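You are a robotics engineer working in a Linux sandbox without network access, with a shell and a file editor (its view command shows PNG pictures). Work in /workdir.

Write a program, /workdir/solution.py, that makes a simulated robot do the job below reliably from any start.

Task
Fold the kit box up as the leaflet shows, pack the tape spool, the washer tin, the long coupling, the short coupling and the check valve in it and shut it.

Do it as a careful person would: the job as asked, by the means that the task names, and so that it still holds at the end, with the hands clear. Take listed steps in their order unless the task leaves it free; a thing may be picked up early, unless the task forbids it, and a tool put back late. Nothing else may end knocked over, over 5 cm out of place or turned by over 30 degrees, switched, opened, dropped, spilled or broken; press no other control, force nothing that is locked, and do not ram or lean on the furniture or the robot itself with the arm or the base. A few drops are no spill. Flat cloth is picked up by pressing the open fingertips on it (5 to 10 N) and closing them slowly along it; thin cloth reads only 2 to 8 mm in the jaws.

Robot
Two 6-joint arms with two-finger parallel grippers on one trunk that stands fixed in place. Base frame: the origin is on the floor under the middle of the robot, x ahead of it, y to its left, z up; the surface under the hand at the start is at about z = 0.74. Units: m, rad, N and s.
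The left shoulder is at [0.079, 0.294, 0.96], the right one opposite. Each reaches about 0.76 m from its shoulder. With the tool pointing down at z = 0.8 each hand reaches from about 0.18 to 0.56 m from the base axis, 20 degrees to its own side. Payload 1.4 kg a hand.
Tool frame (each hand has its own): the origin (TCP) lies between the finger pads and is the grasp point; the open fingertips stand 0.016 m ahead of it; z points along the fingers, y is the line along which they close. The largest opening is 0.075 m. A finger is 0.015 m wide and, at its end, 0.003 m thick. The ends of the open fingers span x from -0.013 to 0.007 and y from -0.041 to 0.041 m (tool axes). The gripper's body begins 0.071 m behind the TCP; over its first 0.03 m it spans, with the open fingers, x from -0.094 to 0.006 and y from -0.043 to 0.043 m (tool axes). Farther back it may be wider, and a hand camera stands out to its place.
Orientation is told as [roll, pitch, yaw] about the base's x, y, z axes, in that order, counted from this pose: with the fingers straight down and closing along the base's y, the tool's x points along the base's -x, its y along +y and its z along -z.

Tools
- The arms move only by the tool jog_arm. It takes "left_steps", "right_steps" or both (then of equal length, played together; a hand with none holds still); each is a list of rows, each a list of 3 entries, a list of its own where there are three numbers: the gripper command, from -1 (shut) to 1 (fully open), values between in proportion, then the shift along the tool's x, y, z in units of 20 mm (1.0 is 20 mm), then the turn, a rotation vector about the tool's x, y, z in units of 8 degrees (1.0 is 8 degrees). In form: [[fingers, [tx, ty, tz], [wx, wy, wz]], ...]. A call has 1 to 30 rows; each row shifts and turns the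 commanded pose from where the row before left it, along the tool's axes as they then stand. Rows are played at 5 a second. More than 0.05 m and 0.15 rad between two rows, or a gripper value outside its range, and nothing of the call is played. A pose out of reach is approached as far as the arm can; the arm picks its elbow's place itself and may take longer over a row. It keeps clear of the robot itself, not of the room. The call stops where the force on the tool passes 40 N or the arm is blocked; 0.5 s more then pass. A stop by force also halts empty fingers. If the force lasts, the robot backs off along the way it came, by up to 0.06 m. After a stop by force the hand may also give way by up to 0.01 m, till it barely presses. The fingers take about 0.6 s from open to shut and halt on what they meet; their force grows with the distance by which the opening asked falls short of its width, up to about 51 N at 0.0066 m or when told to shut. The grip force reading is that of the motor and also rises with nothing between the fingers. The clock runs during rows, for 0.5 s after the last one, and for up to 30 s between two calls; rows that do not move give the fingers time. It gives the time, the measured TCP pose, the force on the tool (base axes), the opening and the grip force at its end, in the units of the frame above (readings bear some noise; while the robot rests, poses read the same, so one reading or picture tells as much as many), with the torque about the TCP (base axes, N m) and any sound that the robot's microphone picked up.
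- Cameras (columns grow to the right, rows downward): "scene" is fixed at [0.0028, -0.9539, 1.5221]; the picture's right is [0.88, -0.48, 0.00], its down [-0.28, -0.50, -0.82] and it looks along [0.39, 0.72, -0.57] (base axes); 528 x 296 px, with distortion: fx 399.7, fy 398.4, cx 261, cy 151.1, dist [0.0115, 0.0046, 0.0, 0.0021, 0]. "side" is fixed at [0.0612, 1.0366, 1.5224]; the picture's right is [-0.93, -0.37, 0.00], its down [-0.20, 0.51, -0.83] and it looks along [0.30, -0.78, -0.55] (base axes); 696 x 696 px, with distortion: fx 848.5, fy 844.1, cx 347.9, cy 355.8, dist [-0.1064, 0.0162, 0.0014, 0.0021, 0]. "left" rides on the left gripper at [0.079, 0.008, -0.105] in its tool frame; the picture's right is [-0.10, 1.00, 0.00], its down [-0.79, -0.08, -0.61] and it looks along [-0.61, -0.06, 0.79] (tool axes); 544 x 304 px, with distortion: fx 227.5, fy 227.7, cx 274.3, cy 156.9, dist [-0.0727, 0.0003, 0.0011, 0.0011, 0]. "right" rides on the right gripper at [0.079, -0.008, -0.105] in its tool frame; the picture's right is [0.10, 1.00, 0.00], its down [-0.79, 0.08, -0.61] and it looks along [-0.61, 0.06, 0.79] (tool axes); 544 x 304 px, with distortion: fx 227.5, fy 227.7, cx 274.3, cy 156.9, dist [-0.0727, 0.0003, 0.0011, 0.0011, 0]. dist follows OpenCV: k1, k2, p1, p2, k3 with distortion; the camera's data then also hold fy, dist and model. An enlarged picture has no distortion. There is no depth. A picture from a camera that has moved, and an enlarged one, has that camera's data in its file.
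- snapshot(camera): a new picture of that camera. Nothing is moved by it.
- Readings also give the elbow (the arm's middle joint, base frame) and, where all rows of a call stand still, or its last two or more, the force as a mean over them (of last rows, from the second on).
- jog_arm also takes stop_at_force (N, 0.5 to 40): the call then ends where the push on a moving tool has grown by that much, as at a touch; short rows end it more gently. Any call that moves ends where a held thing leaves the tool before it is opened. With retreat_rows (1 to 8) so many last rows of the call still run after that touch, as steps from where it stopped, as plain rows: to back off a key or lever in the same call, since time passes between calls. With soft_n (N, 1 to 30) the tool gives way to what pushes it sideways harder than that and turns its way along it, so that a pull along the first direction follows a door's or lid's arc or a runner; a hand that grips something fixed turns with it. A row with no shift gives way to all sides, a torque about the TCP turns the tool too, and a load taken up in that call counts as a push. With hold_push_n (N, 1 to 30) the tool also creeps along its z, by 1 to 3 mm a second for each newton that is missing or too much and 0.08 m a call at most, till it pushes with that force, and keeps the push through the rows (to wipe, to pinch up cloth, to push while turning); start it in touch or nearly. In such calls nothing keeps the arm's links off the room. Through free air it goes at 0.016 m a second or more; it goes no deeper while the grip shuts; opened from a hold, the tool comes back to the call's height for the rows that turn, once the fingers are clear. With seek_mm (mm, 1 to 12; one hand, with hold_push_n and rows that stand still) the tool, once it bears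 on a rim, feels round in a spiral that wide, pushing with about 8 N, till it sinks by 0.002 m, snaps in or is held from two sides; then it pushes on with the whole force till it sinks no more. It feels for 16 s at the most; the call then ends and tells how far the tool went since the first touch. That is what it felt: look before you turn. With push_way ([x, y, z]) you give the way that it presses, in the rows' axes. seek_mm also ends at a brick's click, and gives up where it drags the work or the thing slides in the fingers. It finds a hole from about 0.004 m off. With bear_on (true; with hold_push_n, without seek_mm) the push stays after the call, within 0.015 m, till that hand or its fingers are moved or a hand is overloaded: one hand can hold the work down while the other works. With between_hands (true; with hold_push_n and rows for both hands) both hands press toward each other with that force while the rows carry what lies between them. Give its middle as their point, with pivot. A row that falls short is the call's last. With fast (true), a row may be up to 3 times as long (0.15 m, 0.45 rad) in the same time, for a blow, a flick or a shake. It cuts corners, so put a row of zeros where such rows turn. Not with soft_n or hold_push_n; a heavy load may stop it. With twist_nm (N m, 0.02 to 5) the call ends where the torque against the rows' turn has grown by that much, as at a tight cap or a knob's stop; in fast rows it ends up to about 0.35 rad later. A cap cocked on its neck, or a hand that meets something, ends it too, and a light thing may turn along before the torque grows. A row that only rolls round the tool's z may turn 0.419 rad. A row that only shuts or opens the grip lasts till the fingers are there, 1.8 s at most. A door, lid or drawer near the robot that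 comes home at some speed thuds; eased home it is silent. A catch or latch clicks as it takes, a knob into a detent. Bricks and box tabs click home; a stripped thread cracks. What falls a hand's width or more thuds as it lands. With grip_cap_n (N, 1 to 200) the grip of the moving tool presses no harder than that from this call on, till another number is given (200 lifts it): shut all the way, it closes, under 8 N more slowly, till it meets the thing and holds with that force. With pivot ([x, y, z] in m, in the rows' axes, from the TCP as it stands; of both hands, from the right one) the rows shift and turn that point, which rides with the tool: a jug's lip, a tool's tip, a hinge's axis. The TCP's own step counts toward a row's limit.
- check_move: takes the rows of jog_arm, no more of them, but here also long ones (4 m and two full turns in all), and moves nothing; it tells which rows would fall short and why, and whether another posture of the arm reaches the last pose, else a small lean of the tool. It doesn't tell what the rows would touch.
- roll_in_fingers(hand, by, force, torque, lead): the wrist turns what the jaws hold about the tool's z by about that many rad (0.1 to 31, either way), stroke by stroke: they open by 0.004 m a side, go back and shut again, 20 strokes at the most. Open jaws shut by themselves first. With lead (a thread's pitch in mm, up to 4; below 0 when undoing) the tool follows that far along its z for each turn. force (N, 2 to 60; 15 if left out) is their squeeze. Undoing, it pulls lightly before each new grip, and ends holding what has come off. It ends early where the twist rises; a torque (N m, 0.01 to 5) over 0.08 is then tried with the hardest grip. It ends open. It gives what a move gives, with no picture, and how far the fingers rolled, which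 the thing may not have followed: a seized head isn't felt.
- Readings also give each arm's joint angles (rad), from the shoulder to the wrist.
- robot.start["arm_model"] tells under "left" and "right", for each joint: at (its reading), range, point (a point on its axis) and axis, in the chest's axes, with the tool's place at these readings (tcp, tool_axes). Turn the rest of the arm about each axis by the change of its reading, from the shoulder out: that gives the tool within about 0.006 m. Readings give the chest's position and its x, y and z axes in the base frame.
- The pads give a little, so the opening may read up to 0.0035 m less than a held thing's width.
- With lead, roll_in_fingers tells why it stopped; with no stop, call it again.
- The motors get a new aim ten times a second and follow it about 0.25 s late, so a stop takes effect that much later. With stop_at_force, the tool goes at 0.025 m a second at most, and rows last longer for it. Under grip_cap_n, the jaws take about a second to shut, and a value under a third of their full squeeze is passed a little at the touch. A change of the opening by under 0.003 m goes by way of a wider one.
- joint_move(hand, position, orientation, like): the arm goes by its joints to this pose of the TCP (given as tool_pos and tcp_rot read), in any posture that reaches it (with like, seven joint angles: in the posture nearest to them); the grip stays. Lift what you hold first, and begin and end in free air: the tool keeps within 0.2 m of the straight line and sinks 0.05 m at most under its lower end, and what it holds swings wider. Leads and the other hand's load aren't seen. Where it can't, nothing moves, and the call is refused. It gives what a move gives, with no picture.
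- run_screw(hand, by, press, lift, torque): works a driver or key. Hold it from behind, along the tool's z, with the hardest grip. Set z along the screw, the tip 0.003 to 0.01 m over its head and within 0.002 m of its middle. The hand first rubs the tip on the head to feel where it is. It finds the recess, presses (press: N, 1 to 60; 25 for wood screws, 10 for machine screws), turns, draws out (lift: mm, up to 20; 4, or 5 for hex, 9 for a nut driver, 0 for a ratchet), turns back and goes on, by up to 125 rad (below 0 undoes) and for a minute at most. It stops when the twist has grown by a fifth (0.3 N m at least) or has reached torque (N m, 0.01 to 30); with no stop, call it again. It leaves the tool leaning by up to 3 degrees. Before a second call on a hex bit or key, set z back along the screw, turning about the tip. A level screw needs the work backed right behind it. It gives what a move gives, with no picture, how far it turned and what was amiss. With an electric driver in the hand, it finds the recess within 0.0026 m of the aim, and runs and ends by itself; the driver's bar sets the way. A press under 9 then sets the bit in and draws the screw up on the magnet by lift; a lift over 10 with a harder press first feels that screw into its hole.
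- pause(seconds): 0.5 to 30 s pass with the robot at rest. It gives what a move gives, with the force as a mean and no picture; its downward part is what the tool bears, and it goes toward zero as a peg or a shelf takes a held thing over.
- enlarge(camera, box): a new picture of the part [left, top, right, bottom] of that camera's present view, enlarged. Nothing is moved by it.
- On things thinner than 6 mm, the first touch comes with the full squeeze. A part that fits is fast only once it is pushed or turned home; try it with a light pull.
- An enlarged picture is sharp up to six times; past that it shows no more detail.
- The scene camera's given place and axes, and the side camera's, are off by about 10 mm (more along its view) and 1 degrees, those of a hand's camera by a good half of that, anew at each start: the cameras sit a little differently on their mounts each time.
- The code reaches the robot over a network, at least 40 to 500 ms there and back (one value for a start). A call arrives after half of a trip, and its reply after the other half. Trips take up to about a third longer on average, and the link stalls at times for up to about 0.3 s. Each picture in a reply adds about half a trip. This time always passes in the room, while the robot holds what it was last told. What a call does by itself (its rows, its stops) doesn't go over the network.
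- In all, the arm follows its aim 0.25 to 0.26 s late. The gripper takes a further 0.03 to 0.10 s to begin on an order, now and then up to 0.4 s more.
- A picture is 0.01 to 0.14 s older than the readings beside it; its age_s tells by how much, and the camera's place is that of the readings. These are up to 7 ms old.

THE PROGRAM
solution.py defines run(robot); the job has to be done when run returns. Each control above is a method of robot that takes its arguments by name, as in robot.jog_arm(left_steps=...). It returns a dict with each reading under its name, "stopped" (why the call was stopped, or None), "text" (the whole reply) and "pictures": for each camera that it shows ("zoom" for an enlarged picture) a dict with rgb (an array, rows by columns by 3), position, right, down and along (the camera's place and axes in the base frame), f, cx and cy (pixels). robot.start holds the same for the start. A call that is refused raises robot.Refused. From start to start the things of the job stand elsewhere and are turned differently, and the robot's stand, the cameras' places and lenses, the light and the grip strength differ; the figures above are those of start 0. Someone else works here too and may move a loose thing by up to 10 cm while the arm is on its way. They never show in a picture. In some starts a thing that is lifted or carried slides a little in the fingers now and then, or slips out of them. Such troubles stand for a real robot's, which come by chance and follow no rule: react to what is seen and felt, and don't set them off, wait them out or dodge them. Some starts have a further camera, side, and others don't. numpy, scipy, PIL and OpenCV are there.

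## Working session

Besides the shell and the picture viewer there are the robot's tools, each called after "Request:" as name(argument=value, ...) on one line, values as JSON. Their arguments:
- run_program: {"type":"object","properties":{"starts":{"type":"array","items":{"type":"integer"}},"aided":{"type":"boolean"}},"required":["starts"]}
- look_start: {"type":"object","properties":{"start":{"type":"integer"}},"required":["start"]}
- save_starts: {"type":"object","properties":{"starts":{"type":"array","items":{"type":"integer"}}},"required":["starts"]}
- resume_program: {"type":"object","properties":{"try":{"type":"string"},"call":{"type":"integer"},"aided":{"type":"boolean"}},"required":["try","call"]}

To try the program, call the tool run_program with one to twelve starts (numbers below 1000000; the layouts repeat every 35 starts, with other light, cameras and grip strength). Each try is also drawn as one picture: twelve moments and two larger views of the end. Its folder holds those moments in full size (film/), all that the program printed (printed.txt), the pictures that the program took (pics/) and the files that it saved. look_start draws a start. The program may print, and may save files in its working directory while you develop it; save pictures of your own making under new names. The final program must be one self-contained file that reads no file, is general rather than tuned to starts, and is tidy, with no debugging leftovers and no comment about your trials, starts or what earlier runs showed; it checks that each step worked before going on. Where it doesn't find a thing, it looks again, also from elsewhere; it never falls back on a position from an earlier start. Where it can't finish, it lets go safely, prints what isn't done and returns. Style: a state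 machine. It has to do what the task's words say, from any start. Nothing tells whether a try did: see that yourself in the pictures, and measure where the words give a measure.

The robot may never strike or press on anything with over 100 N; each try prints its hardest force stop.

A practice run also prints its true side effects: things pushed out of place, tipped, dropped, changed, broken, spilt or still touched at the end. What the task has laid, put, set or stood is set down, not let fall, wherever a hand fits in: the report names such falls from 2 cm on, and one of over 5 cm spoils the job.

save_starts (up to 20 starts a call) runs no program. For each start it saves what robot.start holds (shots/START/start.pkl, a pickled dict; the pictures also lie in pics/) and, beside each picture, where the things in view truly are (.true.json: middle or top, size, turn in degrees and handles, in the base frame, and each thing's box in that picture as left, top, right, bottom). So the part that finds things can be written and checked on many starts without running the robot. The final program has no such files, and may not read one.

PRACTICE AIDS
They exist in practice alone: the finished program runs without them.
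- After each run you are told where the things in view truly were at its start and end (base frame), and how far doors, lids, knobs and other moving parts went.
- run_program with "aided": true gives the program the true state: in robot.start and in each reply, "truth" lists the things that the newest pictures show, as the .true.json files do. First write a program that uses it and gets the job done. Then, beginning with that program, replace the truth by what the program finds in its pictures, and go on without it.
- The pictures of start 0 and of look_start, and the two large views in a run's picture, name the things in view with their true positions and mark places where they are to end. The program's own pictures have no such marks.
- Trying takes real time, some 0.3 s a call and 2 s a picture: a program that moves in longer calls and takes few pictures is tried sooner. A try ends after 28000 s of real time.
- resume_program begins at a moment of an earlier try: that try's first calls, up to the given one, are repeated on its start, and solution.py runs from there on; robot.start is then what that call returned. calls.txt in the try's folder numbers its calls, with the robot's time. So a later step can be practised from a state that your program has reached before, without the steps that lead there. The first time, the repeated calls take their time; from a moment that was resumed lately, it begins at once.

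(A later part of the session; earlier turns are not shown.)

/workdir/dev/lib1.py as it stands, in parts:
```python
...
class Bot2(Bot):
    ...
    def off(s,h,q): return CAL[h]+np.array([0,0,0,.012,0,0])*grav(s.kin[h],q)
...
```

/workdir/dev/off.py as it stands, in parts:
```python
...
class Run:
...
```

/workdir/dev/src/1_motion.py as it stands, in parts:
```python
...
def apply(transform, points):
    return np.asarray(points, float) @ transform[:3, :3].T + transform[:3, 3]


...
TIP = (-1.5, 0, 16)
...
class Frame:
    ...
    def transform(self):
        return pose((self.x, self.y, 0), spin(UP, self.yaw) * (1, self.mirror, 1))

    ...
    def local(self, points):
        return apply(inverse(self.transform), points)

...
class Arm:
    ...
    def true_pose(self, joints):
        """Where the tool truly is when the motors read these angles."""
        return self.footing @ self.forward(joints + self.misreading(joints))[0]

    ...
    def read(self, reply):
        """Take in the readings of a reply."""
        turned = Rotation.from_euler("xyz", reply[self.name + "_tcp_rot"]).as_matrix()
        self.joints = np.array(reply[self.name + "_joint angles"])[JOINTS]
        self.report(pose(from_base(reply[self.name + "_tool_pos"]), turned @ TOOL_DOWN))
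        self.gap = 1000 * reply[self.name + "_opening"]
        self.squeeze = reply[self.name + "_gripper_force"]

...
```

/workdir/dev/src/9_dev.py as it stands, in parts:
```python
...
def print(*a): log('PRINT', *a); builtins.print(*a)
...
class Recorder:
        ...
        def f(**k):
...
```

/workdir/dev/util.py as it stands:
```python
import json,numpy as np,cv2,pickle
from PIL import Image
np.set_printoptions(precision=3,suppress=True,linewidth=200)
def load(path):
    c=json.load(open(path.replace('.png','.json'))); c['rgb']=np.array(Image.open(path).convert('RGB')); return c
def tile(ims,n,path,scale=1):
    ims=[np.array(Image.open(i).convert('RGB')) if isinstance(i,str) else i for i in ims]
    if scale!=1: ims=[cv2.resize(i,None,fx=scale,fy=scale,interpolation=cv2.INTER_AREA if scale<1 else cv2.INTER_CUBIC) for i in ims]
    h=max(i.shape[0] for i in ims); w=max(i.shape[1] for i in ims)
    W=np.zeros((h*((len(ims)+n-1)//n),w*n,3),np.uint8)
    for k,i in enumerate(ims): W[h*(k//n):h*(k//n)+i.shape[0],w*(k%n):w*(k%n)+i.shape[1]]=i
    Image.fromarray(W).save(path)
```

```bash
cd /workdir; grep -v '^misfits\|^  edge' runs/062_start10/log.txt | cut -c1-200 | head -100
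```

```text
== SURVEY call 0 clock 0 real 0
    . 1 go_home x=486 y=-128 yaw=6
  found washer tin 0.88 [751. 215.] None
  found short coupling 0.85 [ 313. -196.] None
  found tape spool 0.82 [430. 243.] None
  found long coupling 0.71 [ 336. -444.] None
  found check valve 0.69 [ 405. -378.] None
== CLEAR call 52 clock 124.0 real 138
  close-up short coupling 0.78 [ 312.8 -197.2]
  grip short coupling 31.7 24.1
== CLEAR call 62 clock 160.5 real 168
  close-up tape spool 0.77 [431.8 242.2]
  grip tape spool 50.6 23.0
== CLEAR call 71 clock 186.8 real 192
   TEXT 73 take_station ['left hand out of reach, approached as far as the arm can: row 19 (row 19: joint 4 at its end (1 is at the shoulder); short by 0.00']
PRINT While clearing room to fold: a move fell short.
== CLEAR call 76 clock 200.6 real 203
   TEXT 77 take_station ['left hand out of reach, approached as far as the arm can: row 2 (row 2: joint 4 at its end (1 is at the shoulder); short by 0.006 ']
PRINT While clearing room to fold: a move fell short.
== CLEAR call 80 clock 207.8 real 208
   TEXT 81 take_station ['left hand out of reach, approached as far as the arm can: row 1 (row 1: joint 4 at its end (1 is at the shoulder); short by 0.013 ']
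PRINT While clearing room to fold: a move fell short.
== CLEAR call 84 clock 214.9 real 213
   TEXT 85 take_station ['left hand out of reach, approached as far as the arm can: row 2 (row 2: joint 4 at its end (1 is at the shoulder); short by 0.004 ']
PRINT While clearing room to fold: a move fell short.
== CLEAR call 88 clock 222.2 real 218
  FIT#0 1.00 486.5 -128.3 5.7 (486 -128 6)
== CREASE_SIDES call 92 clock 225.6 real 222
    . 96 drag x=469 yaw=4
   TEXT 98 take_station ['left hand out of reach, approached as far as the arm can: row 17 (row 17: joint 4 at its end (1 is at the shoulder); short by 0.00']
PRINT While creasing the side walls: a move fell short.
   TEXT 100 let_go ['left hand out of reach, approached as far as the arm can: row 2 (row 2: joint 4 at its end (1 is at the shoulder); short by 0.019 ']
== CREASE_SIDES call 100 clock 251.1 real 239
  FIT#1 0.94 467.3 -127.1 3.2 (469 -128 4)
    . 106 crease Sn=3 x=467
    . 107 crease Sn=5
    . 108 crease Sn=13
    . 109 crease Sn=19
    . 110 crease Sn=26
    . 111 crease Sn=32
    . 112 crease Sn=39
  pinch (-142.2, 0) True [(54, 14), (54, 13), (54, 13), (48, 12), (47, 13), (47, 14), (47, 13)]
   TEXT 113 crease ['right hand out of reach, approached as far as the arm can: row 4 (row 4: joint 4 at its end (1 is at the shoulder); short by 0.006']
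    . 113 crease Sn=13
PRINT While creasing the side walls: a move fell short.
== CREASE_SIDES call 115 clock 288.5 real 272
    . 119 drag x=457 yaw=2
   TEXT 121 take_station ['left hand out of reach, approached as far as the arm can: row 16 (row 16: joint 4 at its end (1 is at the shoulder); short by 0.00']
PRINT While creasing the side walls: a move fell short.
   TEXT 126 take_station ['left hand out of reach, approached as far as the arm can: row 2 (row 2: joint 4 at its end (1 is at the shoulder); short by 0.009 ']
== CREASE_SIDES call 126 clock 321.8 real 298
  FIT#2 0.94 456.1 -126.9 2.0 (457 -127 2)
    . 135 crease Sn=16 x=455
    . 136 crease Sn=19
    . 137 crease Sn=26
    . 138 crease Sn=33
    . 139 crease Sn=40
    . 140 crease Sn=47
    . 141 crease Sn=54
  pinch (-142.2, 0) True [(55, 13), (52, 12), (48, 12), (48, 14), (47, 12), (46, 13), (46, 13)]
    . 142 crease Sn=24 x=457 y=-126
   TEXT 144 take_station ['left hand out of reach, approached as far as the arm can: row 2 (row 2: joint 4 at its end (1 is at the shoulder); short by 0.008 ']
PRINT While creasing the side walls: a move fell short.
   TEXT 148 take_station ['left hand out of reach, approached as far as the arm can: row 3 (row 3: joint 4 at its end (1 is at the shoulder); short by 0.015 ']
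== CREASE_SIDES call 148 clock 371.5 real 343
    . 152 drag x=396 y=-123 yaw=0
  FIT#3 0.99 395.9 -124.3 0.2 (396 -123 0) Sn=19(24)
  FIT#4 0.83 396.7 -123.2 0.0 (396 -123 0)
    . 166 crease Sf=4 x=398
    . 167 crease Sf=7
    . 168 crease Sf=13
    . 169 crease Sf=20
    . 170 crease Sf=27
    . 171 crease Sf=34
    . 172 crease Sf=41
  pinch (142.2, -20) True [(54, 10), (48, 14), (48, 15), (47, 14), (47, 14), (47, 14), (47, 15)]
    . 173 crease Sf=16
  FIT#5 1.00 396.2 -124.2 0.3 (397 -123 0) Sn=20(24) Sf=15(16)
== CREASE_SIDES call 177 clock 443.7 real 415
== FOLD_SIDES call 177 clock 443.7 real 415
    . 183 push_over Sf=41 x=396
    . 184 push_over Sf=77
    . 185 push_over Sf=143 EfF=-16 EfB=-16
    . 186 push_over Sf=78 EfF=-6 EfB=-6
    . 188 push_over Sf=154 EfF=-50 EfB=-49
    . 189 push_over Sf=88 EfF=-35 EfB=-33
    . 192 push_over Sf=82
   TEXT 193 push_over ['the left forearm leant on something, up to 5 N']
    . 195 push_over Sn=48
    . 196 push_over Sn=85
    . 197 push_over Sn=57
    . 200 push_over y=-125
  FIT#6 0.97 395.3 -125.8 0.0 (396 -125 0) Sn=57(57) EnF=-1(-0) EnB=1(0) Sf=81(82) EfF=-34(-35) EfB=-33(-33)
== FOLD_SIDES call 209 clock 551.5 real 493
    . 215 push_over Sf=88
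    . 216 push_over Sf=82
    . 218 push_over Sf=88
    . 219 push_over Sf=82
    . 221 push_over Sf=88
    . 222 push_over Sf=82
```

```bash
cd /workdir; grep -v '^misfits\|^  edge' runs/062_start10/log.txt | cut -c1-200 | sed -n 101,125p; python - <<'EOF'
exec(open('/workdir/dev/off.py').read())
np.set_printoptions(precision=2)
R=Run('062_start10')
print(R.rec['start']['arm_model']['left']['range'])
for a in R.job.driver.arms: print(a.name,a.offsets*57.3)
for c in R.calls:
    if c['n'] in (73,77,113): print(c['r']['text'][:300].split('\n')[0]); print({h:(c['arms'][h]['wanted'],c['r'][h+'_joint angles']) for h in c['arms']})
EOF
ls runs/062_start10/film | head -20
```

```text
    . 225 push_over Sn=91
    . 226 push_over Sn=93
    . 227 push_over Sn=57
  FIT#7 0.95 394.9 -126.2 0.1 (395 -125 0) Sn=56(56) EnF=-1(-0) EnB=1(0) Sf=81(82) EfF=-34(-34) EfB=-32(-33)
== FOLD_SIDES call 239 clock 654.1 real 556
    . 245 push_over Sf=88
    . 246 push_over Sf=82
    . 248 push_over Sf=88
    . 249 push_over Sf=82
    . 251 push_over Sf=88
    . 252 push_over Sf=82
    . 255 push_over Sn=90
    . 256 push_over Sn=94
    . 257 push_over Sn=57
    . 259 push_over Sn=51
  FIT#8 0.95 393.9 -127.4 0.1 (395 -126 0) Sn=51(50) EnF=-1(-0) EnB=0(0) Sf=81(82) EfF=-34(-34) EfB=-32(-33)
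== FOLD_SIDES call 269 clock 756.1 real 618
    . 275 push_over Sf=88
    . 276 push_over Sf=82 y=-127
    . 278 push_over Sf=88
    . 279 push_over Sf=82
    . 281 push_over Sf=88 x=394
    . 282 push_over Sf=82
    . 285 push_over Sn=85
    . 286 push_over Sn=93
[[-2.58309, 3.01942], [-1.53589, 2.05949], [0.0, 0.0], [0.03491, 3.05433], [-1.53589, 1.53589], [0.03491, 3.10669], [-2.05949, 2.05949]]
left [ 0.03  0.6  -0.39 -2.27 -0.14 -0.64]
right [ 0.1   0.07  0.22 -1.29 -0.26 -2.64]
clock: 194.5
{'left': (array([ 0.44,  0.66,  0.98,  1.55,  1.56, -0.95]), [0.433, 0.644, 0.0, 1.03, 1.513, 1.559, -0.929]), 'right': (array([ 0.22,  0.48,  1.33,  1.36,  1.57, -1.13]), [0.22, 0.475, 0.0, 1.328, 1.365, 1.559, -1.136])}
clock: 201.9
{'left': (array([ 0.44,  0.66,  0.98,  1.55,  1.56, -0.95]), [0.44, 0.661, 0.0, 1.031, 1.513, 1.538, -0.967]), 'right': (array([ 0.22,  0.47,  1.33,  1.37,  1.56, -1.14]), [0.222, 0.471, 0.0, 1.333, 1.379, 1.55, -1.14])}
clock: 284.7
{'left': (array([ 0.43,  0.58,  1.08,  1.52,  1.56, -0.97]), [0.421, 0.572, 0.0, 1.08, 1.52, 1.569, -0.976]), 'right': (array([ 0.51,  0.53,  1.75,  0.98,  1.36, -1.07]), [0.431, 1.117, 0.0, 1.1, 1.539, 1.197, -1.215])}
00_0s.png
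01_44s.png
02_79s.png
03_136s.png
04_194s.png
05_248s.png
06_348s.png
07_433s.png
08_605s.png
09_836s.png
10_934s.png
11_1071s.png
```

View /workdir/runs/062_start10/film.png

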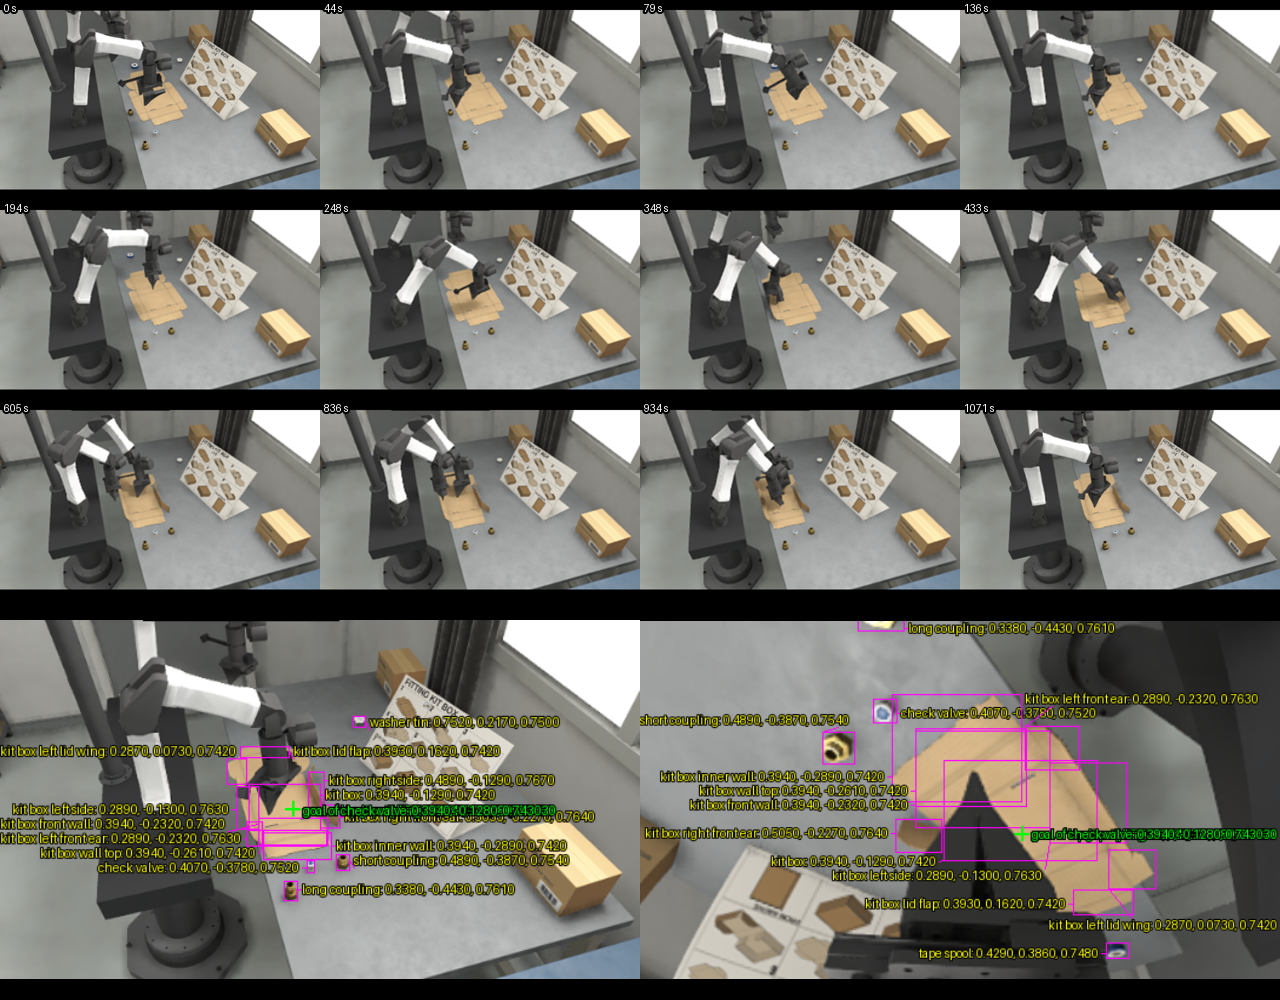

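```bash
cd /workdir; cat >> dev/off.py <<'EOF'
def tips(R,ns,hands=None,box=None):
    """believed fingertip (box axes) against the wanted one"""
    for c in R.calls:
        if c['n'] in ns and c['name']=='jog_arm':
            fits=[f for f in R.rec['fits'] if R.calls[R.pics[f['pics'][-1]]['call']]['n']<=c['n']]
            b=box or (fits[-1]['box'] if fits else R.job.box); out=[]
            for a in R.job.driver.arms:
                if a.name+'_steps' in c['args'] and (hands is None or a.name in hands):
                    a=copy.copy(a); a.heading=c['arms'][a.name]['heading']; a.read(c['r']); W=a.true_pose(c['arms'][a.name]['wanted'])
                    w=b.local(apply(W,TIP)); out+=[a.name[0],w.round(),'err',(b.local(apply(a.tool,TIP))-w).round(1),'F',(c['arms'][a.name]['wrench'][:3]@b.transform[:3,:3]).round(1),'w',round(a.gap,1)]
            print(c['n'],c['by'][:9],*out)
EOF
python - <<'EOF'
exec(open('/workdir/dev/off.py').read())
R=Run('062_start10'); tips(R,[164,165,*range(179,203),214,215,216])
R=Run('062_start13'); print(); tips(R,[130,131,*range(145,170)])
EOF
grep -n "push_over" runs/062_start13/log.txt | head -20 | cut -c1-100
```

```text
164 crease r [110. -20.  11.] err [2.1 1.4 6.2] F [0. 0. 0.] w 72.3
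165 crease r [110. -20.   2.] err [-2.2  1.   0.3] F [  0.   0. -20.] w 72.2
179 holding_d l [-10.  58.  10.] err [-2.6 -8.6 -1.3] F [0. 0. 0.] w 0.0
180 holding_d l [-10.  58.   0.] err [-2.7 -6.6 -0.8] F [  0.   0. -21.] w 0.0
181 push_over r [152. -50.  86.] err [ 3.2  3.8 16.7] F [0. 0. 0.] w 0.0
182 push_over r [153. -50.   3.] err [ 3.   4.2 13.9] F [0. 0. 0.] w 0.0
183 push_over r [134. -50.  26.] err [-3.4  3.8  7.7] F [-4.7  0.   0. ] w 0.0
184 push_over r [106. -50.  40.] err [-3.5  3.2 10.6] F [-3.9 -0.   0. ] w 0.0
185 push_over r [ 58. -50.  16.] err [3.3 2.2 1.6] F [ -8.6   0.  -23.5] w 0.0
186 push_over r [111. -50.  85.] err [ 1.5  4.3 12.9] F [0. 0. 0.] w 0.0
187 push_over r [115. -50.  35.] err [ 0.7  4.9 12.6] F [0. 0. 0.] w 0.0
188 push_over r [ 58. -50.  16.] err [-16.9  -0.2   5.2] F [ -8.6   0.  -23.5] w 0.0
189 push_over r [111. -50.  85.] err [ 1.8  3.7 13.2] F [0. 0. 0.] w 0.0
190 push_over r [115. -50.  35.] err [ 2.   4.1 11.2] F [0. 0. 0.] w 0.0
191 push_over r [ 58. -50.  16.] err [-46.3  -6.1 -14.3] F [ -8.6   0.  -23.5] w 0.0
192 push_over r [111. -50.  85.] err [ 1.4  7.6 12.5] F [0. 0. 0.] w 0.0
193 push_over r [-152.  -50.   87.] err [0.1 8.2 5. ] F [0. 0. 0.] w 0.0
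194 push_over r [-152.  -50.    5.] err [-0.2  9.4  6.8] F [0. 0. 0.] w 0.0
195 push_over r [-134.  -50.   24.] err [ 5.5 10.2  6.8] F [ 4.7 -0.   0. ] w 0.0
196 push_over r [-106.  -50.   38.] err [ 7.6 10.   8.1] F [3.9 0.  0. ] w 0.0
197 push_over r [-58. -50.  16.] err [44.6 20.2 -2.3] F [  7.5   0.  -20.7] w 0.0
198 push_over r [-111.  -50.   85.] err [2.2 4.5 7.1] F [0. 0. 0.] w 0.0
199 push_over r [-115.  -50.   35.] err [4.7 6.7 8.2] F [0. 0. 0.] w 0.0
200 push_over r [-58. -50.  16.] err [42.6 19.5 -2.7] F [  7.5   0.  -20.7] w 0.0
201 push_over r [-111.  -50.   85.] err [2.  4.6 7. ] F [0. 0. 0.] w 0.0
202 push_over r [-115.  -50.   35.] err [3.3 6.  8.1] F [0. 0. 0.] w 0.0
214 push_over r [115. -50.  35.] err [ 0.6  2.9 12. ] F [0. 0. 0.] w 0.0
215 push_over r [ 58. -50.  16.] err [-47.   -7.9 -13.8] F [ -8.6   0.  -23.5] w 0.0
216 push_over r [111. -50.  85.] err [ 0.3  6.2 12.3] F [0. 0. 0.] w 0.0

130 crease r [110. -20.  11.] err [1.3 0.6 0.6] F [0. 0. 0.] w 73.0
131 crease r [110. -20.  11.] err [-2.3 -0.6 -2.2] F [0. 0. 0.] w 73.0
145 holding_d l [-10.  58.  10.] err [-3.1  1.3 -4.1] F [0. 0. 0.] w 0.0
146 holding_d l [-10.  58.   0.] err [-2.2  4.8 -1.3] F [  0.   0. -21.] w 0.0
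147 push_over r [152. -50.  86.] err [ 1.3 -0.4  1.5] F [0. 0. 0.] w 0.0
148 push_over r [153. -50.   3.] err [-2.8  0.  -0.8] F [0. 0. 0.] w 0.0
149 push_over r [134. -50.  26.] err [-4.  -2.3 -2. ] F [-4.7 -0.   0. ] w 0.0
150 push_over r [106. -50.  40.] err [-1.7 -2.5 -0.8] F [-3.9 -0.   0. ] w 0.0
151 push_over r [ 58. -50.  16.] err [ 4.2 -0.6 -2. ] F [ -8.6   0.  -23.5] w 0.0
152 push_over r [111. -50.  85.] err [-0.7 -0.3 -2.4] F [0. 0. 0.] w 0.0
153 push_over r [115. -50.  35.] err [-2.7 -0.1 -0.3] F [0. 0. 0.] w 0.0
154 push_over r [ 58. -50.  16.] err [-6.9 -2.8  0.8] F [ -8.6   0.  -23.5] w 0.0
155 push_over r [111. -50.  85.] err [-1.2  0.3 -1.8] F [0. 0. 0.] w 0.0
156 push_over r [115. -50.  35.] err [-2.1 -2.4 -0.9] F [0. 0. 0.] w 0.0
157 push_over r [ 58. -50.  16.] err [-13.   -3.2  -3.4] F [ -8.6   0.  -23.5] w 0.0
158 push_over r [111. -50.  85.] err [-0.9  1.8  0.5] F [0. 0. 0.] w 0.0
159 push_over r [-152.  -50.   87.] err [ 0.   0.4 -1.1] F [0. 0. 0.] w 0.0
160 push_over r [-152.  -50.    3.] err [-0.8  0.8  1.5] F [0. 0. 0.] w 0.0
161 push_over r [-134.  -50.   27.] err [-1.2 -0.7 -1.5] F [4.7 0.  0. ] w 0.0
162 push_over r [-106.  -50.   41.] err [-1.5 -0.9  1.6] F [3.9 0.  0. ] w 0.0
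163 push_over r [-58. -50.  16.] err [-3.2  0.7  5.8] F [  7.5   0.  -20.7] w 0.0
164 push_over r [-111.  -50.   85.] err [-0.6 -0.4  0.4] F [0. 0. 0.] w 0.0
165 push_over r [-115.  -50.   35.] err [1.1 2.7 2.9] F [0. 0. 0.] w 0.0
166 push_over r [-58. -50.  16.] err [11.2  6.   3.1] F [  7.5   0.  -20.7] w 0.0
167 push_over r [-111.  -50.   85.] err [-1.4 -1.   1.4] F [0. 0. 0.] w 0.0
168 push_over r [-115.  -50.   35.] err [-0.6 -1.2  1.3] F [0. 0. 0.] w 0.0
169 push_over r [-58. -50.  16.] err [ 27.9  11.8 -10. ] F [  7.5   0.  -20.7] w 0.0
57:    . 149 push_over Sf=43 y=-121
58:    . 150 push_over Sf=76
59:    . 151 push_over Sf=142 EfF=-14 EfB=-14 yaw=-2
60:    . 152 push_over Sf=78 EfF=-4 EfB=-4
61:    . 154 push_over Sf=149 EfF=-34 EfB=-34
62:    . 155 push_over Sf=87
63:    . 157 push_over Sf=160 EfF=-76 EfB=-76
64:    . 158 push_over Sf=92 EfF=-39 EfB=-39
65:    . 161 push_over Sn=40
66:    . 162 push_over Sn=77
67:    . 163 push_over Sn=149 EnF=-33 EnB=-33
68:    . 164 push_over Sn=82
69:    . 166 push_over Sn=161 EnF=-79 EnB=-79
70:    . 167 push_over Sn=89 EnF=-40 EnB=-40
71:    . 170 push_over Sn=83
74:    . 181 push_over Sn=161 EnF=-79 EnB=-79
75:    . 182 push_over Sn=93 EnF=-42 EnB=-42
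76:    . 185 push_over Sn=83
77:    . 187 push_over Sn=161 EnF=-79 EnB=-79
78:    . 188 push_over Sn=95 EnF=-44 EnB=-44
```

```bash
cd /workdir; python - <<'EOF'
exec(open('/workdir/dev/off.py').read())
R=Run('062_start10'); tips(R,[55,56,57,101,103,104,113,114,115,116,117,127,129,130,131,132],['right'])
for c in R.calls:
    if c['n'] in (73,113): print([l for l in c['r']['text'].split('\n') if 'reach' in l])
EOF
grep -n "out of reach" -B3 -A8 dev/lib1.py | cut -c1-240; grep -v '^misfits\|^  edge\|crease S\|push_over' runs/062_start7/log.txt | cut -c1-200 | head -70
```

```text
56 pick r [-81. -66.  37.] err [-4.   1.8 -0.1] F [0. 0. 0.] w 54.1
57 pick r [-81. -66.   5.] err [-3.4  2.   0.9] F [0. 0. 0.] w 54.1
101 crease r [-143.   18.   63.] err [-1.2 -1.4 -0.3] F [0. 0. 0.] w 73.5
103 crease r [-110.    0.   11.] err [-2.6  1.3  0.1] F [0. 0. 0.] w 73.5
104 crease r [-110.    0.   11.] err [ 0.2  0.6 -0.3] F [0. 0. 0.] w 73.5
113 crease r [-121.   -1.   76.] err [  1.3   1.8 -47.5] F [0. 0. 0.] w 62.0
114 let_go r [-119.    1.   28.] err [3.3 2.3 9.9] F [0. 0. 0.] w 62.0
115 let_go
116 drag r [ -0. -30.  40.] err [ 2.1  3.8 11.3] F [0. 0. 0.] w 0.0
117 drag
127 crease r [-125.    9.   63.] err [2.3 5.6 9.3] F [0. 0. 0.] w 72.3
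129 crease r [-110.    0.   11.] err [ 3.4  8.8 10.8] F [0. 0. 0.] w 72.3
130 crease r [-110.    0.   11.] err [-0.3  4.8  5.3] F [0. 0. 0.] w 72.3
131 crease r [-110.    0.   11.] err [1.5 2.9 3.2] F [0. 0. 0.] w 72.3
132 crease r [-110.    0.   11.] err [2.4 2.  2.1] F [0. 0. 0.] w 72.3
['left hand out of reach, approached as far as the arm can: row 19 (row 19: joint 4 at its end (1 is at the shoulder); short by 0.006 m and 0.035 rad)']
['right hand out of reach, approached as far as the arm can: row 4 (row 4: joint 4 at its end (1 is at the shoulder); short by 0.006 m and 0.017 rad)']
58-                    p=paths.get(h,[(s.cmd[h],s.w[h])]); rest[h]=p[min(i,len(p)-1):]; s.cmd[h]=s.pose(h)
59-                L={h:[(T,p[0][1]) for T in s.line(s.cmd[h],p[0][0],.03,.1)] for h,p in rest.items()}; m=max(map(len,L.values()))
60-                return s.play({h:[(s.cmd[h],L[h][0][1])]*(m-len(L[h]))+L[h]+rest[h] for h in L},depth+1,**kw)
61:            if s.r['stopped'] or 'out of reach' in s.r['text']: raise Halt
62-    def mv(s,step=0.02,tag='',turn=None,cap=None,**ways):
63-        s.play({h:s.plan(h,w if isinstance(w,list) else [w],step,turn) for h,w in ways.items()},**({'grip_cap_n':cap} if cap else {}))
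64-        for t in s.r.get('truth',[]): s.tr[t['name']]=t
65-        for h in ways:
66-            s.rec[-1].setdefault('x',{})[h]=dict(qc=s.qc[h],qd=s.qd[h],qm=s.qm(h),dirs=s.dirs[h])
67-            T=s.true(h)
68-            if tag: log(tag,h[0],'e',*((T-s.des[h])[:3,3]*1000).round().astype(int),'F',*np.round(s.r[h+'_force']).astype(int),'w',round(s.r[h+'_opening']*1000,1),s.r[h+'_gripper_force'],*s.angles())
69-    def angles(s):
== SURVEY call 0 clock 0 real 0
    . 1 go_home x=480 y=-18 yaw=3
  found tape spool 0.88 [600. 237.] None
  found long coupling 0.87 [ 452. -523.] None
  found washer tin 0.78 [387. 226.] None
  found check valve 0.65 [ 561. -392.] None
  found short coupling 0.55 [ 374. -415.] None
== CLEAR call 50 clock 99.9 real 119
  close-up washer tin 0.63 [386.4 225.1]
  found washer tin 0.62 [386. 225.] None
  close-up washer tin 0.63 [387.2 225.1]
  found washer tin 0.62 [387. 225.] None
  close-up washer tin 0.64 [386.7 225.1]
  found washer tin 0.62 [387. 225.] None
  close-up washer tin 0.64 [387.  225.1]
  found washer tin 0.62 [387. 225.] None
  close-up washer tin 0.64 [386.8 225.1]
  found washer tin 0.62 [387. 225.] None
  close-up washer tin 0.64 [387.1 225.2]
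  found washer tin 0.62 [387. 225.] None
PRINT While clearing room to fold: the washer tin can't be made out.
== CLEAR call 61 clock 134.3 real 161
  close-up washer tin 0.67 [387.5 225.2]
  grip washer tin 41.0 22.3
== CLEAR call 70 clock 153.3 real 179
  close-up tape spool 0.85 [601.4 237.2]
  grip tape spool 49.2 21.8
== CLEAR call 78 clock 173.9 real 198
  FIT#0 0.90 478.8 -17.9 3.3 (480 -18 3)
== CREASE_SIDES call 82 clock 181.6 real 205
    . 86 drag x=455 y=99
   TEXT 88 take_station ['right hand out of reach, approached as far as the arm can: row 15 (row 15: joint 4 at its end (1 is at the shoulder); short by 0.0']
PRINT While creasing the side walls: a move fell short.
  FIT#1 0.99 455.1 99.1 3.1 (455 99 3)
== CREASE_SIDES call 95 clock 216.1 real 235
    . 99 drag x=453 y=112
  FIT#2 0.87 452.8 113.0 2.2 (453 112 2)
  FIT#3 0.95 449.7 112.4 1.9 (453 112 2)
  pinch (-142.2, 0) True [(54, 14), (54, 13), (53, 10), (48, 14), (47, 13), (47, 12), (47, 11)]
  FIT#4 0.89 450.7 113.2 2.2 (451 113 2) Sn=13(12)
== CREASE_SIDES call 121 clock 273.9 real 288
    . 125 drag x=404 y=117 yaw=1
  FIT#5 0.81 402.4 118.2 0.6 (404 117 1) Sn=12(12)
    . 134 drag x=396
  FIT#6 0.74 394.6 119.3 -0.4 (396 118 0) Sn=11(12)
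  FIT#7 0.93 394.5 118.0 -0.7 (396 118 0)
  pinch (142.2, -20) True [(57, 12), (57, 10), (48, 11), (48, 16), (48, 14), (48, 15), (47, 15)]
  FIT#8 0.96 396.8 119.2 -0.7 (398 119 -1) Sn=12(12) Sf=15(14)
== CREASE_SIDES call 156 clock 357.6 real 371
== FOLD_SIDES call 156 clock 357.6 real 371
  FIT#9 0.81 399.0 122.5 -1.1 (400 121 -1) Sn=75(76) EnF=-33(-34) EnB=-31(-34) Sf=88(89) EfF=-38(-36) EfB=-35(-36)
== FOLD_SIDES call 188 clock 455.8 real 458
    . 192 carry_by_wall Sn=90 x=401 y=123
    . 193 carry_by_wall x=387 y=109
    . 194 carry_by_wall Sn=81
  FIT#10 0.85 386.6 109.5 -0.0 (387 109 0) Sn=79(81) EnF=-33(-34) EnB=-32(-34) Sf=88(89) EfF=-37(-36) EfB=-35(-36)
  FIT#11 0.91 386.3 109.9 -0.1 (387 110 0) Sn=69(70) EnF=-37(-39) EnB=-35(-39) Sf=88(89) EfF=-36(-36) EfB=-35(-36)
== FOLD_SIDES call 216 clock 527.3 real 503
  FIT#12 0.86 386.4 111.2 -0.1 (388 110 0) Sn=91(92) EnF=-41(-41) EnB=-38(-41) Sf=88(89) EfF=-36(-36) EfB=-35(-36)
== FOLD_SIDES call 236 clock 584.6 real 539
== FOLD_EARS call 236 clock 584.6 real 539
    . 241 carry_by_wall Sn=90 y=10
  FIT#13 0.84 384.7 10.8 0.1 (386 10 0) Sn=89(90) EnF=-41(-41) EnB=-39(-41) Sf=88(89) EfF=-37(-36) EfB=-35(-36)
    . 253 fold_ear EfF=-25
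  ear gap 27.799999999999997
    . 254 fold_ear Sf=86 EfF=132 x=385
    . 255 fold_ear EfF=148 yaw=1
    . 256 fold_ear EfF=79
    . 259 fold_ear Sn=93 EnF=-14
  ear gap 27.400000000000002
```

```bash
cd /workdir; grep -v '^misfits\|^  edge\|crease S\|push_over' runs/062_start7/log.txt | cut -c1-200 | sed -n 71,92p; echo; grep -v '^misfits\|^  edge\|crease S\|found\|fold_ear' runs/062_start17/log.txt | cut -c1-200 | head -100
```

```text
    . 260 fold_ear Sn=87 EnF=146 y=14
    . 261 fold_ear EnF=150
    . 262 fold_ear EnF=82
  ear gap 22.4
    . 271 fold_ear Sf=84
    . 272 fold_ear Sf=80
PRINT While folding the ears in: the ear isn't in the fingers.
  FIT#14 0.76 383.5 15.3 0.5 (386 15 1) Sn=86(87) EnF=78(82) EnB=-40(-41) Sf=80(80) EfF=78(79) EfB=-36(-36)
== FOLD_EARS call 280 clock 720.2 real 629
  ear gap 27.599999999999998
PRINT While folding the ears in: the ear isn't in the fingers.
    . 290 let_go EfB=-34 y=16
  FIT#15 0.79 383.4 16.3 0.7 (385 16 1) Sn=86(87) EnF=78(82) EnB=-40(-41) Sf=79(79) EfF=78(79) EfB=-35(-34)
== FOLD_EARS call 297 clock 771.1 real 658
  ear gap 27.2
    . 306 fold_ear Sf=78
PRINT While folding the ears in: the ear isn't in the fingers.
  FIT#16 0.83 383.2 16.9 0.9 (385 17 1) Sn=86(87) EnF=79(82) EnB=-40(-41) Sf=78(78) EfF=79(79) EfB=-35(-34)
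== FOLD_EARS call 314 clock 822.3 real 687
  ear gap 26.599999999999998
PRINT While folding the ears in: the ear isn't in the fingers.
    . 324 let_go y=18

== SURVEY call 0 clock 0 real 0
    . 1 go_home x=337 y=-185 yaw=-52
== CLEAR call 52 clock 114.1 real 130
  close-up tape spool 0.88 [360.2 255.9]
  grip tape spool 51.2 22.3
== CLEAR call 61 clock 146.7 real 157
  close-up washer tin 0.8 [506.4 218.1]
  grip washer tin 41.2 21.4
== CLEAR call 69 clock 166.9 real 176
  FIT#0 0.98 334.8 -187.2 -51.6 (337 -185 -52)
== CREASE_SIDES call 73 clock 173.9 real 182
    . 77 drag x=372 y=-12 yaw=-26
    . 78 drag x=401 y=93 yaw=-13
  FIT#1 0.99 400.1 91.9 -12.6 (401 93 -13)
    . 87 drag x=410 y=118 yaw=-7
  FIT#2 0.99 408.2 116.6 -6.6 (410 118 -7)
  FIT#3 1.00 408.3 118.4 -6.0 (410 119 -6)
  FIT#4 0.84 408.3 115.8 -6.1 (410 119 -6)
  pinch (-142.2, 0) True [(55, 13), (55, 12), (54, 10), (53, 9), (48, 11), (47, 10), (47, 10)]
  FIT#5 0.99 405.9 119.2 -5.8 (407 120 -6) Sn=15(13)
== CREASE_SIDES call 121 clock 297.8 real 295
    . 125 drag x=402 yaw=-5
  FIT#6 1.00 400.6 119.6 -5.0 (402 121 -5) Sn=14(13)
  FIT#7 0.99 400.5 119.7 -5.0 (402 121 -5) Sn=14(13)
  FIT#8 0.98 399.3 118.3 -5.4 (402 121 -5)
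  pinch (142.2, -20) False [(55, 10), (55, 15), (54, 13), (54, 11), (34, 0)]
    . 153 crease x=399
  FIT#9 0.91 396.6 117.9 -4.9 (399 120 -5)
  pinch (142.2, -20) True [(54, 14), (54, 12), (54, 10), (48, 13), (47, 12), (47, 11), (47, 10)]
  FIT#10 1.00 397.8 118.7 -4.7 (399 120 -5) Sn=15(13) Sf=22(19)
== CREASE_SIDES call 173 clock 417.4 real 408
== FOLD_SIDES call 173 clock 417.4 real 408
    . 177 drag x=397 y=117
  FIT#11 0.99 395.4 116.1 -3.8 (397 117 -4) Sn=15(13) Sf=22(19)
    . 188 push_over Sf=41
    . 189 push_over Sf=80
    . 190 push_over Sf=142 EfF=-15 EfB=-15
    . 191 push_over Sf=78 EfF=-4 EfB=-4
    . 193 push_over Sf=148 EfF=-32 EfB=-32
    . 194 push_over Sf=85 EfF=-23 EfB=-23
    . 196 push_over Sf=160 EfF=-72 EfB=-72
    . 197 push_over Sf=90 EfF=-36 EfB=-36 yaw=-3
    . 200 push_over Sn=36
    . 201 push_over Sn=67
    . 202 push_over Sn=149 EnF=-32 EnB=-32
    . 203 push_over Sn=80 EnF=-28 EnB=-28
    . 205 push_over Sn=161 EnF=-79 EnB=-79
    . 206 push_over Sn=88 EnF=-39 EnB=-39
    . 209 push_over Sn=82 y=119
  FIT#12 0.96 394.8 117.1 -3.6 (396 118 -4) Sn=81(82) EnF=-40(-38) EnB=-37(-39) Sf=89(90) EfF=-37(-36) EfB=-36(-36)
== FOLD_SIDES call 214 clock 542.5 real 493
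    . 220 push_over Sn=162 EnF=-79 EnB=-79
    . 221 push_over Sn=92 EnF=-41 EnB=-41
    . 224 push_over Sn=83
    . 226 push_over Sn=92
    . 227 push_over Sn=83
    . 228 holding_down x=395
  FIT#13 0.96 394.0 118.1 -3.3 (395 119 -3) Sn=81(83) EnF=-42(-40) EnB=-40(-41) Sf=88(90) EfF=-37(-36) EfB=-36(-36)
== FOLD_SIDES call 232 clock 597.2 real 528
    . 238 push_over Sn=92
    . 239 push_over Sn=83
    . 241 push_over Sn=161 EnF=-79 EnB=-79
    . 242 push_over Sn=92 EnF=-43 EnB=-43
    . 244 push_over Sn=162 EnF=-79 EnB=-79
    . 245 push_over Sn=95 EnF=-44 EnB=-44
  FIT#14 0.97 393.0 118.9 -3.2 (394 120 -3) Sn=93(95) EnF=-46(-44) EnB=-43(-44) Sf=89(90) EfF=-37(-36) EfB=-35(-36)
== FOLD_SIDES call 250 clock 651.4 real 561
== FOLD_EARS call 250 clock 651.4 real 561
    . 254 carry_by_wall Sn=90 y=121
    . 255 carry_by_wall x=388 y=12 yaw=0
  FIT#15 0.96 386.3 10.8 0.4 (388 12 0) Sn=88(90) EnF=-46(-44) EnB=-42(-44) Sf=89(90) EfF=-37(-36) EfB=-35(-36)
  ear gap 27.400000000000002
  ear gap 22.8
  ear gap 21.6
  ear gap 22.5
  FIT#16 0.99 382.1 9.3 0.4 (384 12 0) Sn=85(87) EnF=78(82) EnB=78(82) Sf=85(85) EfF=78(80) EfB=78(80)
== FOLD_EARS call 298 clock 817.0 real 683
== CREASE_FRONT call 298 clock 817.0 real 683
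    . 302 carry_by_wall Sn=90
    . 303 carry_by_wall front=53 EnF=88 x=386 y=53 yaw=3
    . 304 carry_by_wall front=23 EnF=84 x=383 y=10 yaw=1
    . 305 carry_by_wall x=388 y=37
    . 307 take_station Sf=83
  FIT#17 0.99 386.1 35.3 -0.0 (388 37 0) front=22(22) Sn=88(90) EnF=78(84) EnB=78(82) Sf=82(83) EfF=78(80) EfB=78(79)
== CREASE_FRONT call 310 clock 844.7 real 702
== ROLL_FRONT call 310 clock 844.7 real 702
    . 316 roll_front_wall front=89 top=5 inner=5 Sn=88 EnF=90 EfF=89
    . 317 roll_front_wall top=50 inner=14 EnF=97 EfF=96
    . 318 roll_front_wall top=74 EnF=90
    . 319 roll_front_wall top=98 inner=22 Sn=90 EfF=92
   TEXT 320 roll_front_wall ['stopped in row 6 (left hand): the held thing left the tool; the commanded pose is now the measured one']
    . 320 roll_front_wall inner=57
    . 322 roll_front_wall top=70 inner=111
  squeezed 8.5 0
    . 323 roll_front_wall top=72 inner=87
    . 324 roll_front_wall inner=98
  seat 12.5 0
  seat 14.6 0
    . 327 roll_front_wall top=70 inner=110
  seat 14.1 0
```

```bash
cd /workdir; grep -v '^misfits\|^  edge\|crease S\|found\|fold_ear' runs/062_start17/log.txt | cut -c1-200 | sed -n 101,104p; grep "roll_front\|press_wall" runs/062_start13/log.txt | cut -c1-100; python - <<'EOF'
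exec(open('/workdir/dev/off.py').read())
R=Run('062_start17'); tips(R,range(321,329),['left']); tips(R,[85,86,87,123,124,125])
R=Run('062_start13'); tips(R,range(264,272),['right'])
R=Run('062_start7'); tips(R,range(267,272),['right'])
EOF
```

```text
    . 328 roll_front_wall front=52 top=56 inner=61 EnF=87 Sf=90
    . 329 holding_down EfF=87
  FIT#18 0.88 385.3 35.2 0.2 (387 37 0) front=51(52) top=85(56) inner=95(61) Sn=89(90) EnF=78(87) EnB=79(82) Sf=88(90) EfF=78(87) EfB=78(79)
PRINT While rolling the front wall over: the front wall has sprung back.
    . 259 roll_front_wall front=89 top=6 inner=5 Sn=87 EnF=90 EfF=89
    . 260 roll_front_wall top=49 inner=14 EnF=94 EfF=95
    . 261 roll_front_wall top=71 EnF=90
    . 262 roll_front_wall top=98 inner=21 Sn=90 EfF=90
   TEXT 263 roll_front_wall ['stopped in row 8 (right hand): the held thing left the tool; the comma
    . 263 roll_front_wall inner=58
    . 264 roll_front_wall inner=61
    . 265 roll_front_wall top=69 inner=111
    . 266 roll_front_wall inner=106
    . 267 roll_front_wall inner=112
    . 268 roll_front_wall top=77 inner=104
   TEXT 269 roll_front_wall ['heard: click, click']
    . 269 roll_front_wall top=81 inner=100
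    . 271 roll_front_wall Sf=90
    . 279 press_wall_top top=85 inner=94
321 roll_fron l [-26. -66.  16.] err [ 1.5  2.  -4.3] F [-0.  2. -9.] w 27.9
322 roll_fron l [-26. -73.  16.] err [ 2.1  0.4 -2.7] F [-0.  2. -2.] w 8.5
323 roll_fron l [-26. -71.  33.] err [1.1 1.5 5.7] F [-0.  2.  3.] w 16.2
324 roll_fron l [-26. -73.  33.] err [-0.2  2.2  5.1] F [-0.  2.  0.] w 11.1
325 roll_fron l [-26. -74.  33.] err [-2.1  0.6  4.8] F [ 0.  0. -8.] w 12.5
326 roll_fron l [-26. -75.  33.] err [-2.1  1.6  4.6] F [ 0.  0. -8.] w 14.6
327 roll_fron l [-26. -76.  32.] err [-1.9  0.8  4.9] F [ 0.  0. -8.] w 14.1
328 roll_fron l [-26. -66.  97.] err [-1.1 -1.5  4.8] F [0. 0. 0.] w 35.1
85 drag r [  0. 170.  40.] err [-1.2  0.5 -1. ] F [0. 0. 0.] w 0.0
86 drag l [  0. -30.   2.] err [-1.6 -1.3 -0.7] F [ 0.  0. -8.] w 0.0 r [  0. 170.   2.] err [-2.2  2.1  1.3] F [ 0.  0. -8.] w 0.0
87 drag l [ -8. -63.   4.] err [1.3 2.  1.4] F [0. 0. 0.] w 0.0 r [ 36. 132.   4.] err [-5.4  6.6  1.7] F [0. 0. 0.] w 0.0
123 drag r [  0. 170.  40.] err [-0.8 -1.7  0. ] F [0. 0. 0.] w 0.0
124 drag l [  0. -30.   2.] err [-1.8 -0.9 -0.7] F [ 0.  0. -8.] w 0.0 r [  0. 170.   2.] err [-1.  -1.   1.3] F [ 0.  0. -8.] w 0.0
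125 drag l [-24. -29.   4.] err [ 2.9 -3.4 -1.1] F [0. 0. 0.] w 0.0 r [ -4. 170.   4.] err [ 0.8 -2.5 -0.1] F [0. 0. 0.] w 0.0
264 roll_fron r [-26. -66.  16.] err [-3.3  1.7 -6.8] F [ 0.  2. -9.] w 28.2
265 roll_fron r [-26. -73.  16.] err [-2.4 -0.7 -6.6] F [ 0.  2. -2.] w 8.6
266 roll_fron r [-26. -71.  33.] err [ 0.1  0.1 -0.8] F [0. 2. 3.] w 16.0
267 roll_fron r [-26. -73.  33.] err [-0.7 -0.5 -0.7] F [0. 2. 0.] w 8.6
268 roll_fron r [-26. -74.  33.] err [-3.5 -1.2 -3. ] F [ 0.  0. -8.] w 10.6
269 roll_fron r [-26. -75.  33.] err [-3.4 -1.3 -3.3] F [ 0.  0. -8.] w 13.8
270 roll_fron r [-26. -76.  32.] err [-2.7 -1.1 -3.8] F [ 0.  0. -8.] w 17.9
271 roll_fron r [-26. -66.  97.] err [-0.2  0.5 -2.7] F [0. 0. 0.] w 34.9
267 holding_d
268 fold_ear r [107. 108.  83.] err [17.4  8.4 22. ] F [0. 0. 0.] w 72.2
269 fold_ear r [107. 108.  28.] err [21.3  6.6 20.6] F [0. 0. 0.] w 72.2
270 fold_ear r [102. 108.  28.] err [19.3  6.2 20.6] F [0. 0. 0.] w 22.4
271 fold_ear r [75. 42. 30.] err [18.4 13.7 21. ] F [0. 0. 0.] w 0.0
```

```bash
cd /workdir; awk '/== FOLD_LID call 347/,/== CREASE_BACK/' runs/062_start13/log.txt | grep '^    \.' | cut -c1-100 | tr -s ' ' | tr '\n' ';'; echo; awk '/== SHUT call 495/,/== SHUT call 528/' runs/062_start13/log.txt | grep '^    \.\|TEXT' | cut -c1-140; python - <<'EOF'
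exec(open('/workdir/dev/off.py').read())
R=Run('062_start13'); tips(R,[*range(352,356),*range(358,362),*range(407,411)],['left']); print(); tips(R,range(499,518))
EOF
```

```text
 . 353 push_over Wn=36; . 354 push_over Wn=56; . 355 push_over Wn=12 x=383 yaw=-3; . 356 push_over Wn=30; . 358 push_over Wf=0; . 359 push_over Wf=8; . 365 push_over flap=40; . 366 push_over flap=76; . 367 push_over flap=92; . 368 push_over flap=47; . 369 holding_down x=381 y=-24; . 379 push_over Wn=46; . 380 push_over Wn=54; . 381 push_over Wn=10 x=379; . 382 push_over Wn=29; . 383 push_over y=-22; . 384 push_over Wf=0; . 385 push_over Wf=8; . 397 carry_by_wall x=373 yaw=-5; . 398 carry_by_wall x=382 y=-36 yaw=0; . 409 push_over Wn=46; . 410 push_over Wn=60; . 411 push_over Wn=172; . 412 push_over Wn=94; . 415 push_over Wf=39; . 416 push_over Wf=66; . 417 push_over Wf=172; . 418 push_over Wf=95;
    . 499 raise_lid y=-30
    . 501 raise_lid lid=17
    . 504 raise_lid lid=63 y=-34
    . 505 tuck_flap back=90
    . 506 tuck_flap lid=80 flap=50
    . 507 tuck_flap back=87 EnB=89 EfB=89
    . 508 tuck_flap y=-31
    . 509 tuck_flap lid=82 flap=54
    . 510 tuck_flap back=90 lid=80 flap=48 y=-34
    . 511 tuck_flap lid=83 y=-42
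    . 512 tuck_flap lid=85 flap=40
    . 514 tuck_flap back=87 lid=91 flap=7
    . 515 tuck_flap flap=-3
    . 516 tuck_flap back=77 lid=57 flap=10
    . 517 tuck_flap lid=55
352 push_over l [-140.  222.    3.] err [-12.8   5.4  -0.6] F [0. 0. 0.] w 0.0
353 push_over l [-123.  222.   19.] err [ 0.4 -2.2 -0.3] F [4.7 0.  0. ] w 0.0
354 push_over l [-100.  222.   31.] err [-11.   -0.4  -1.7] F [3.9 0.  0. ] w 0.0
355 push_over l [-60. 222.   8.] err [-62.3   5.7  -6.4] F [ 1.7  0.  -9.8] w 0.0
358 push_over l [140. 222.   3.] err [-6.   3.3  2.9] F [0. 0. 0.] w 0.0
359 push_over l [123. 222.  22.] err [-44.1   3.9  -9.3] F [-4.7 -0.   0. ] w 0.0
360 push_over l [100. 222.  34.] err [-36.5   2.7  -9.2] F [-3.9 -0.   0. ] w 0.0
361 push_over l [ 60. 222.   8.] err [-42.2   7.   -4.5] F [-1.7 -0.  -9.8] w 0.0
407 push_over l [-140.  222.   87.] err [-1.8  1.3 -3.7] F [0. 0. 0.] w 0.0
408 push_over l [-140.  222.   12.] err [-5.4  2.6 -2.5] F [0. 0. 0.] w 0.0
409 push_over l [-117.  222.   23.] err [-1.7 -1.2 -0.9] F [4.2 0.  0. ] w 0.0
410 push_over l [-100.  222.   30.] err [-10.3  -0.8  -0.7] F [3.9 0.  0. ] w 0.0

499 raise_lid r [  0. -73.  30.] err [-4.6  1.  -1.8] F [  0.   0. -10.] w 8.6
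500 raise_lid l [ -0. 256.  21.] err [-4.9  0.6  2. ] F [0. 0. 0.] w 0.0
501 raise_lid l [  0.  84. 174.] err [ 0.7 -6.1 -3.7] F [-0.  -1.2  0. ] w 0.0
502 raise_lid l [ -0.  62. 156.] err [-3.3 -6.  -6.4] F [ 0.  -2.  -0.3] w 0.0
503 raise_lid r [ -0. -83.  38.] err [ 0.  -1.3 -0.7] F [0. 0. 0.] w 0.0
504 raise_lid l [ -0. -14. 104.] err [-0.   3.1 -6.8] F [ 0.  -0.9 -1.8] w 0.0
505 tuck_flap r [ -0. -73. 126.] err [-2.4  2.6  0.5] F [0. 0. 0.] w 0.0
506 tuck_flap r [  0. -79.  80.] err [-3.1 -0.3 -2.8] F [-0.   0.7 -1.3] w 0.0
507 tuck_flap l [-0. 51. 59.] err [ 1.8  1.8 -2.5] F [0. 0. 0.] w 74.6
508 tuck_flap l [-0. 50. 59.] err [ 3.3 -2.1 -0.4] F [-0. -2.  0.] w 74.6 r [ -0. -75.  78.] err [-3.2  1.5 -1.4] F [ 0.   2.  -1.3] w 0.0
509 tuck_flap l [-0. 50. 59.] err [ 3.2 -2.8 -0.6] F [ 0.  -3.5  0. ] w 74.6 r [ -0. -69.  78.] err [-2.2  0.4 -1.2] F [-0.   3.5 -1.3] w 0.0
510 tuck_flap l [-0. 50. 59.] err [ 4.1 -7.4  1.7] F [ 0.  -4.5 -0.5] w 74.6 r [ -0. -63.  78.] err [0.6 9.1 1.5] F [-0.   4.5 -1.3] w 0.0
511 tuck_flap l [-0. 47. 53.] err [ -3.2 -12.1  -5.3] F [ 0.  -4.5 -4. ] w 74.6 r [  0. -67.  62.] err [-4.1 17.1  7.8] F [-0.   4.5 -1.5] w 0.0
512 tuck_flap l [ 0. 49. 53.] err [-2.4 -3.2 -9.3] F [ 0.  0. -3.] w 74.6 r [  0. -73.  62.] err [-5.   9.4  4.2] F [0. 0. 0.] w 0.0
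513 tuck_flap r [  0. -55.  83.] err [-3.1 -0.4 -1.9] F [0. 0. 0.] w 0.0
514 tuck_flap l [-0. 63. 89.] err [-1.6  0.6 -7. ] F [0. 0. 0.] w 74.6 r [  0. -57.  52.] err [-7.5 -1.1  6. ] F [ 0.  0. -6.] w 0.0
515 tuck_flap r [  0. -57.  52.] err [-8.3 -0.5  4.8] F [ 0.  0. -9.] w 0.0
516 tuck_flap r [   0. -103.  158.] err [-0.4  1.4 -3.8] F [0. 0. 0.] w 0.0
517 tuck_flap l [  0. 138. 189.] err [-1.9 -2.4 -2.5] F [0. 0. 0.] w 74.6
```

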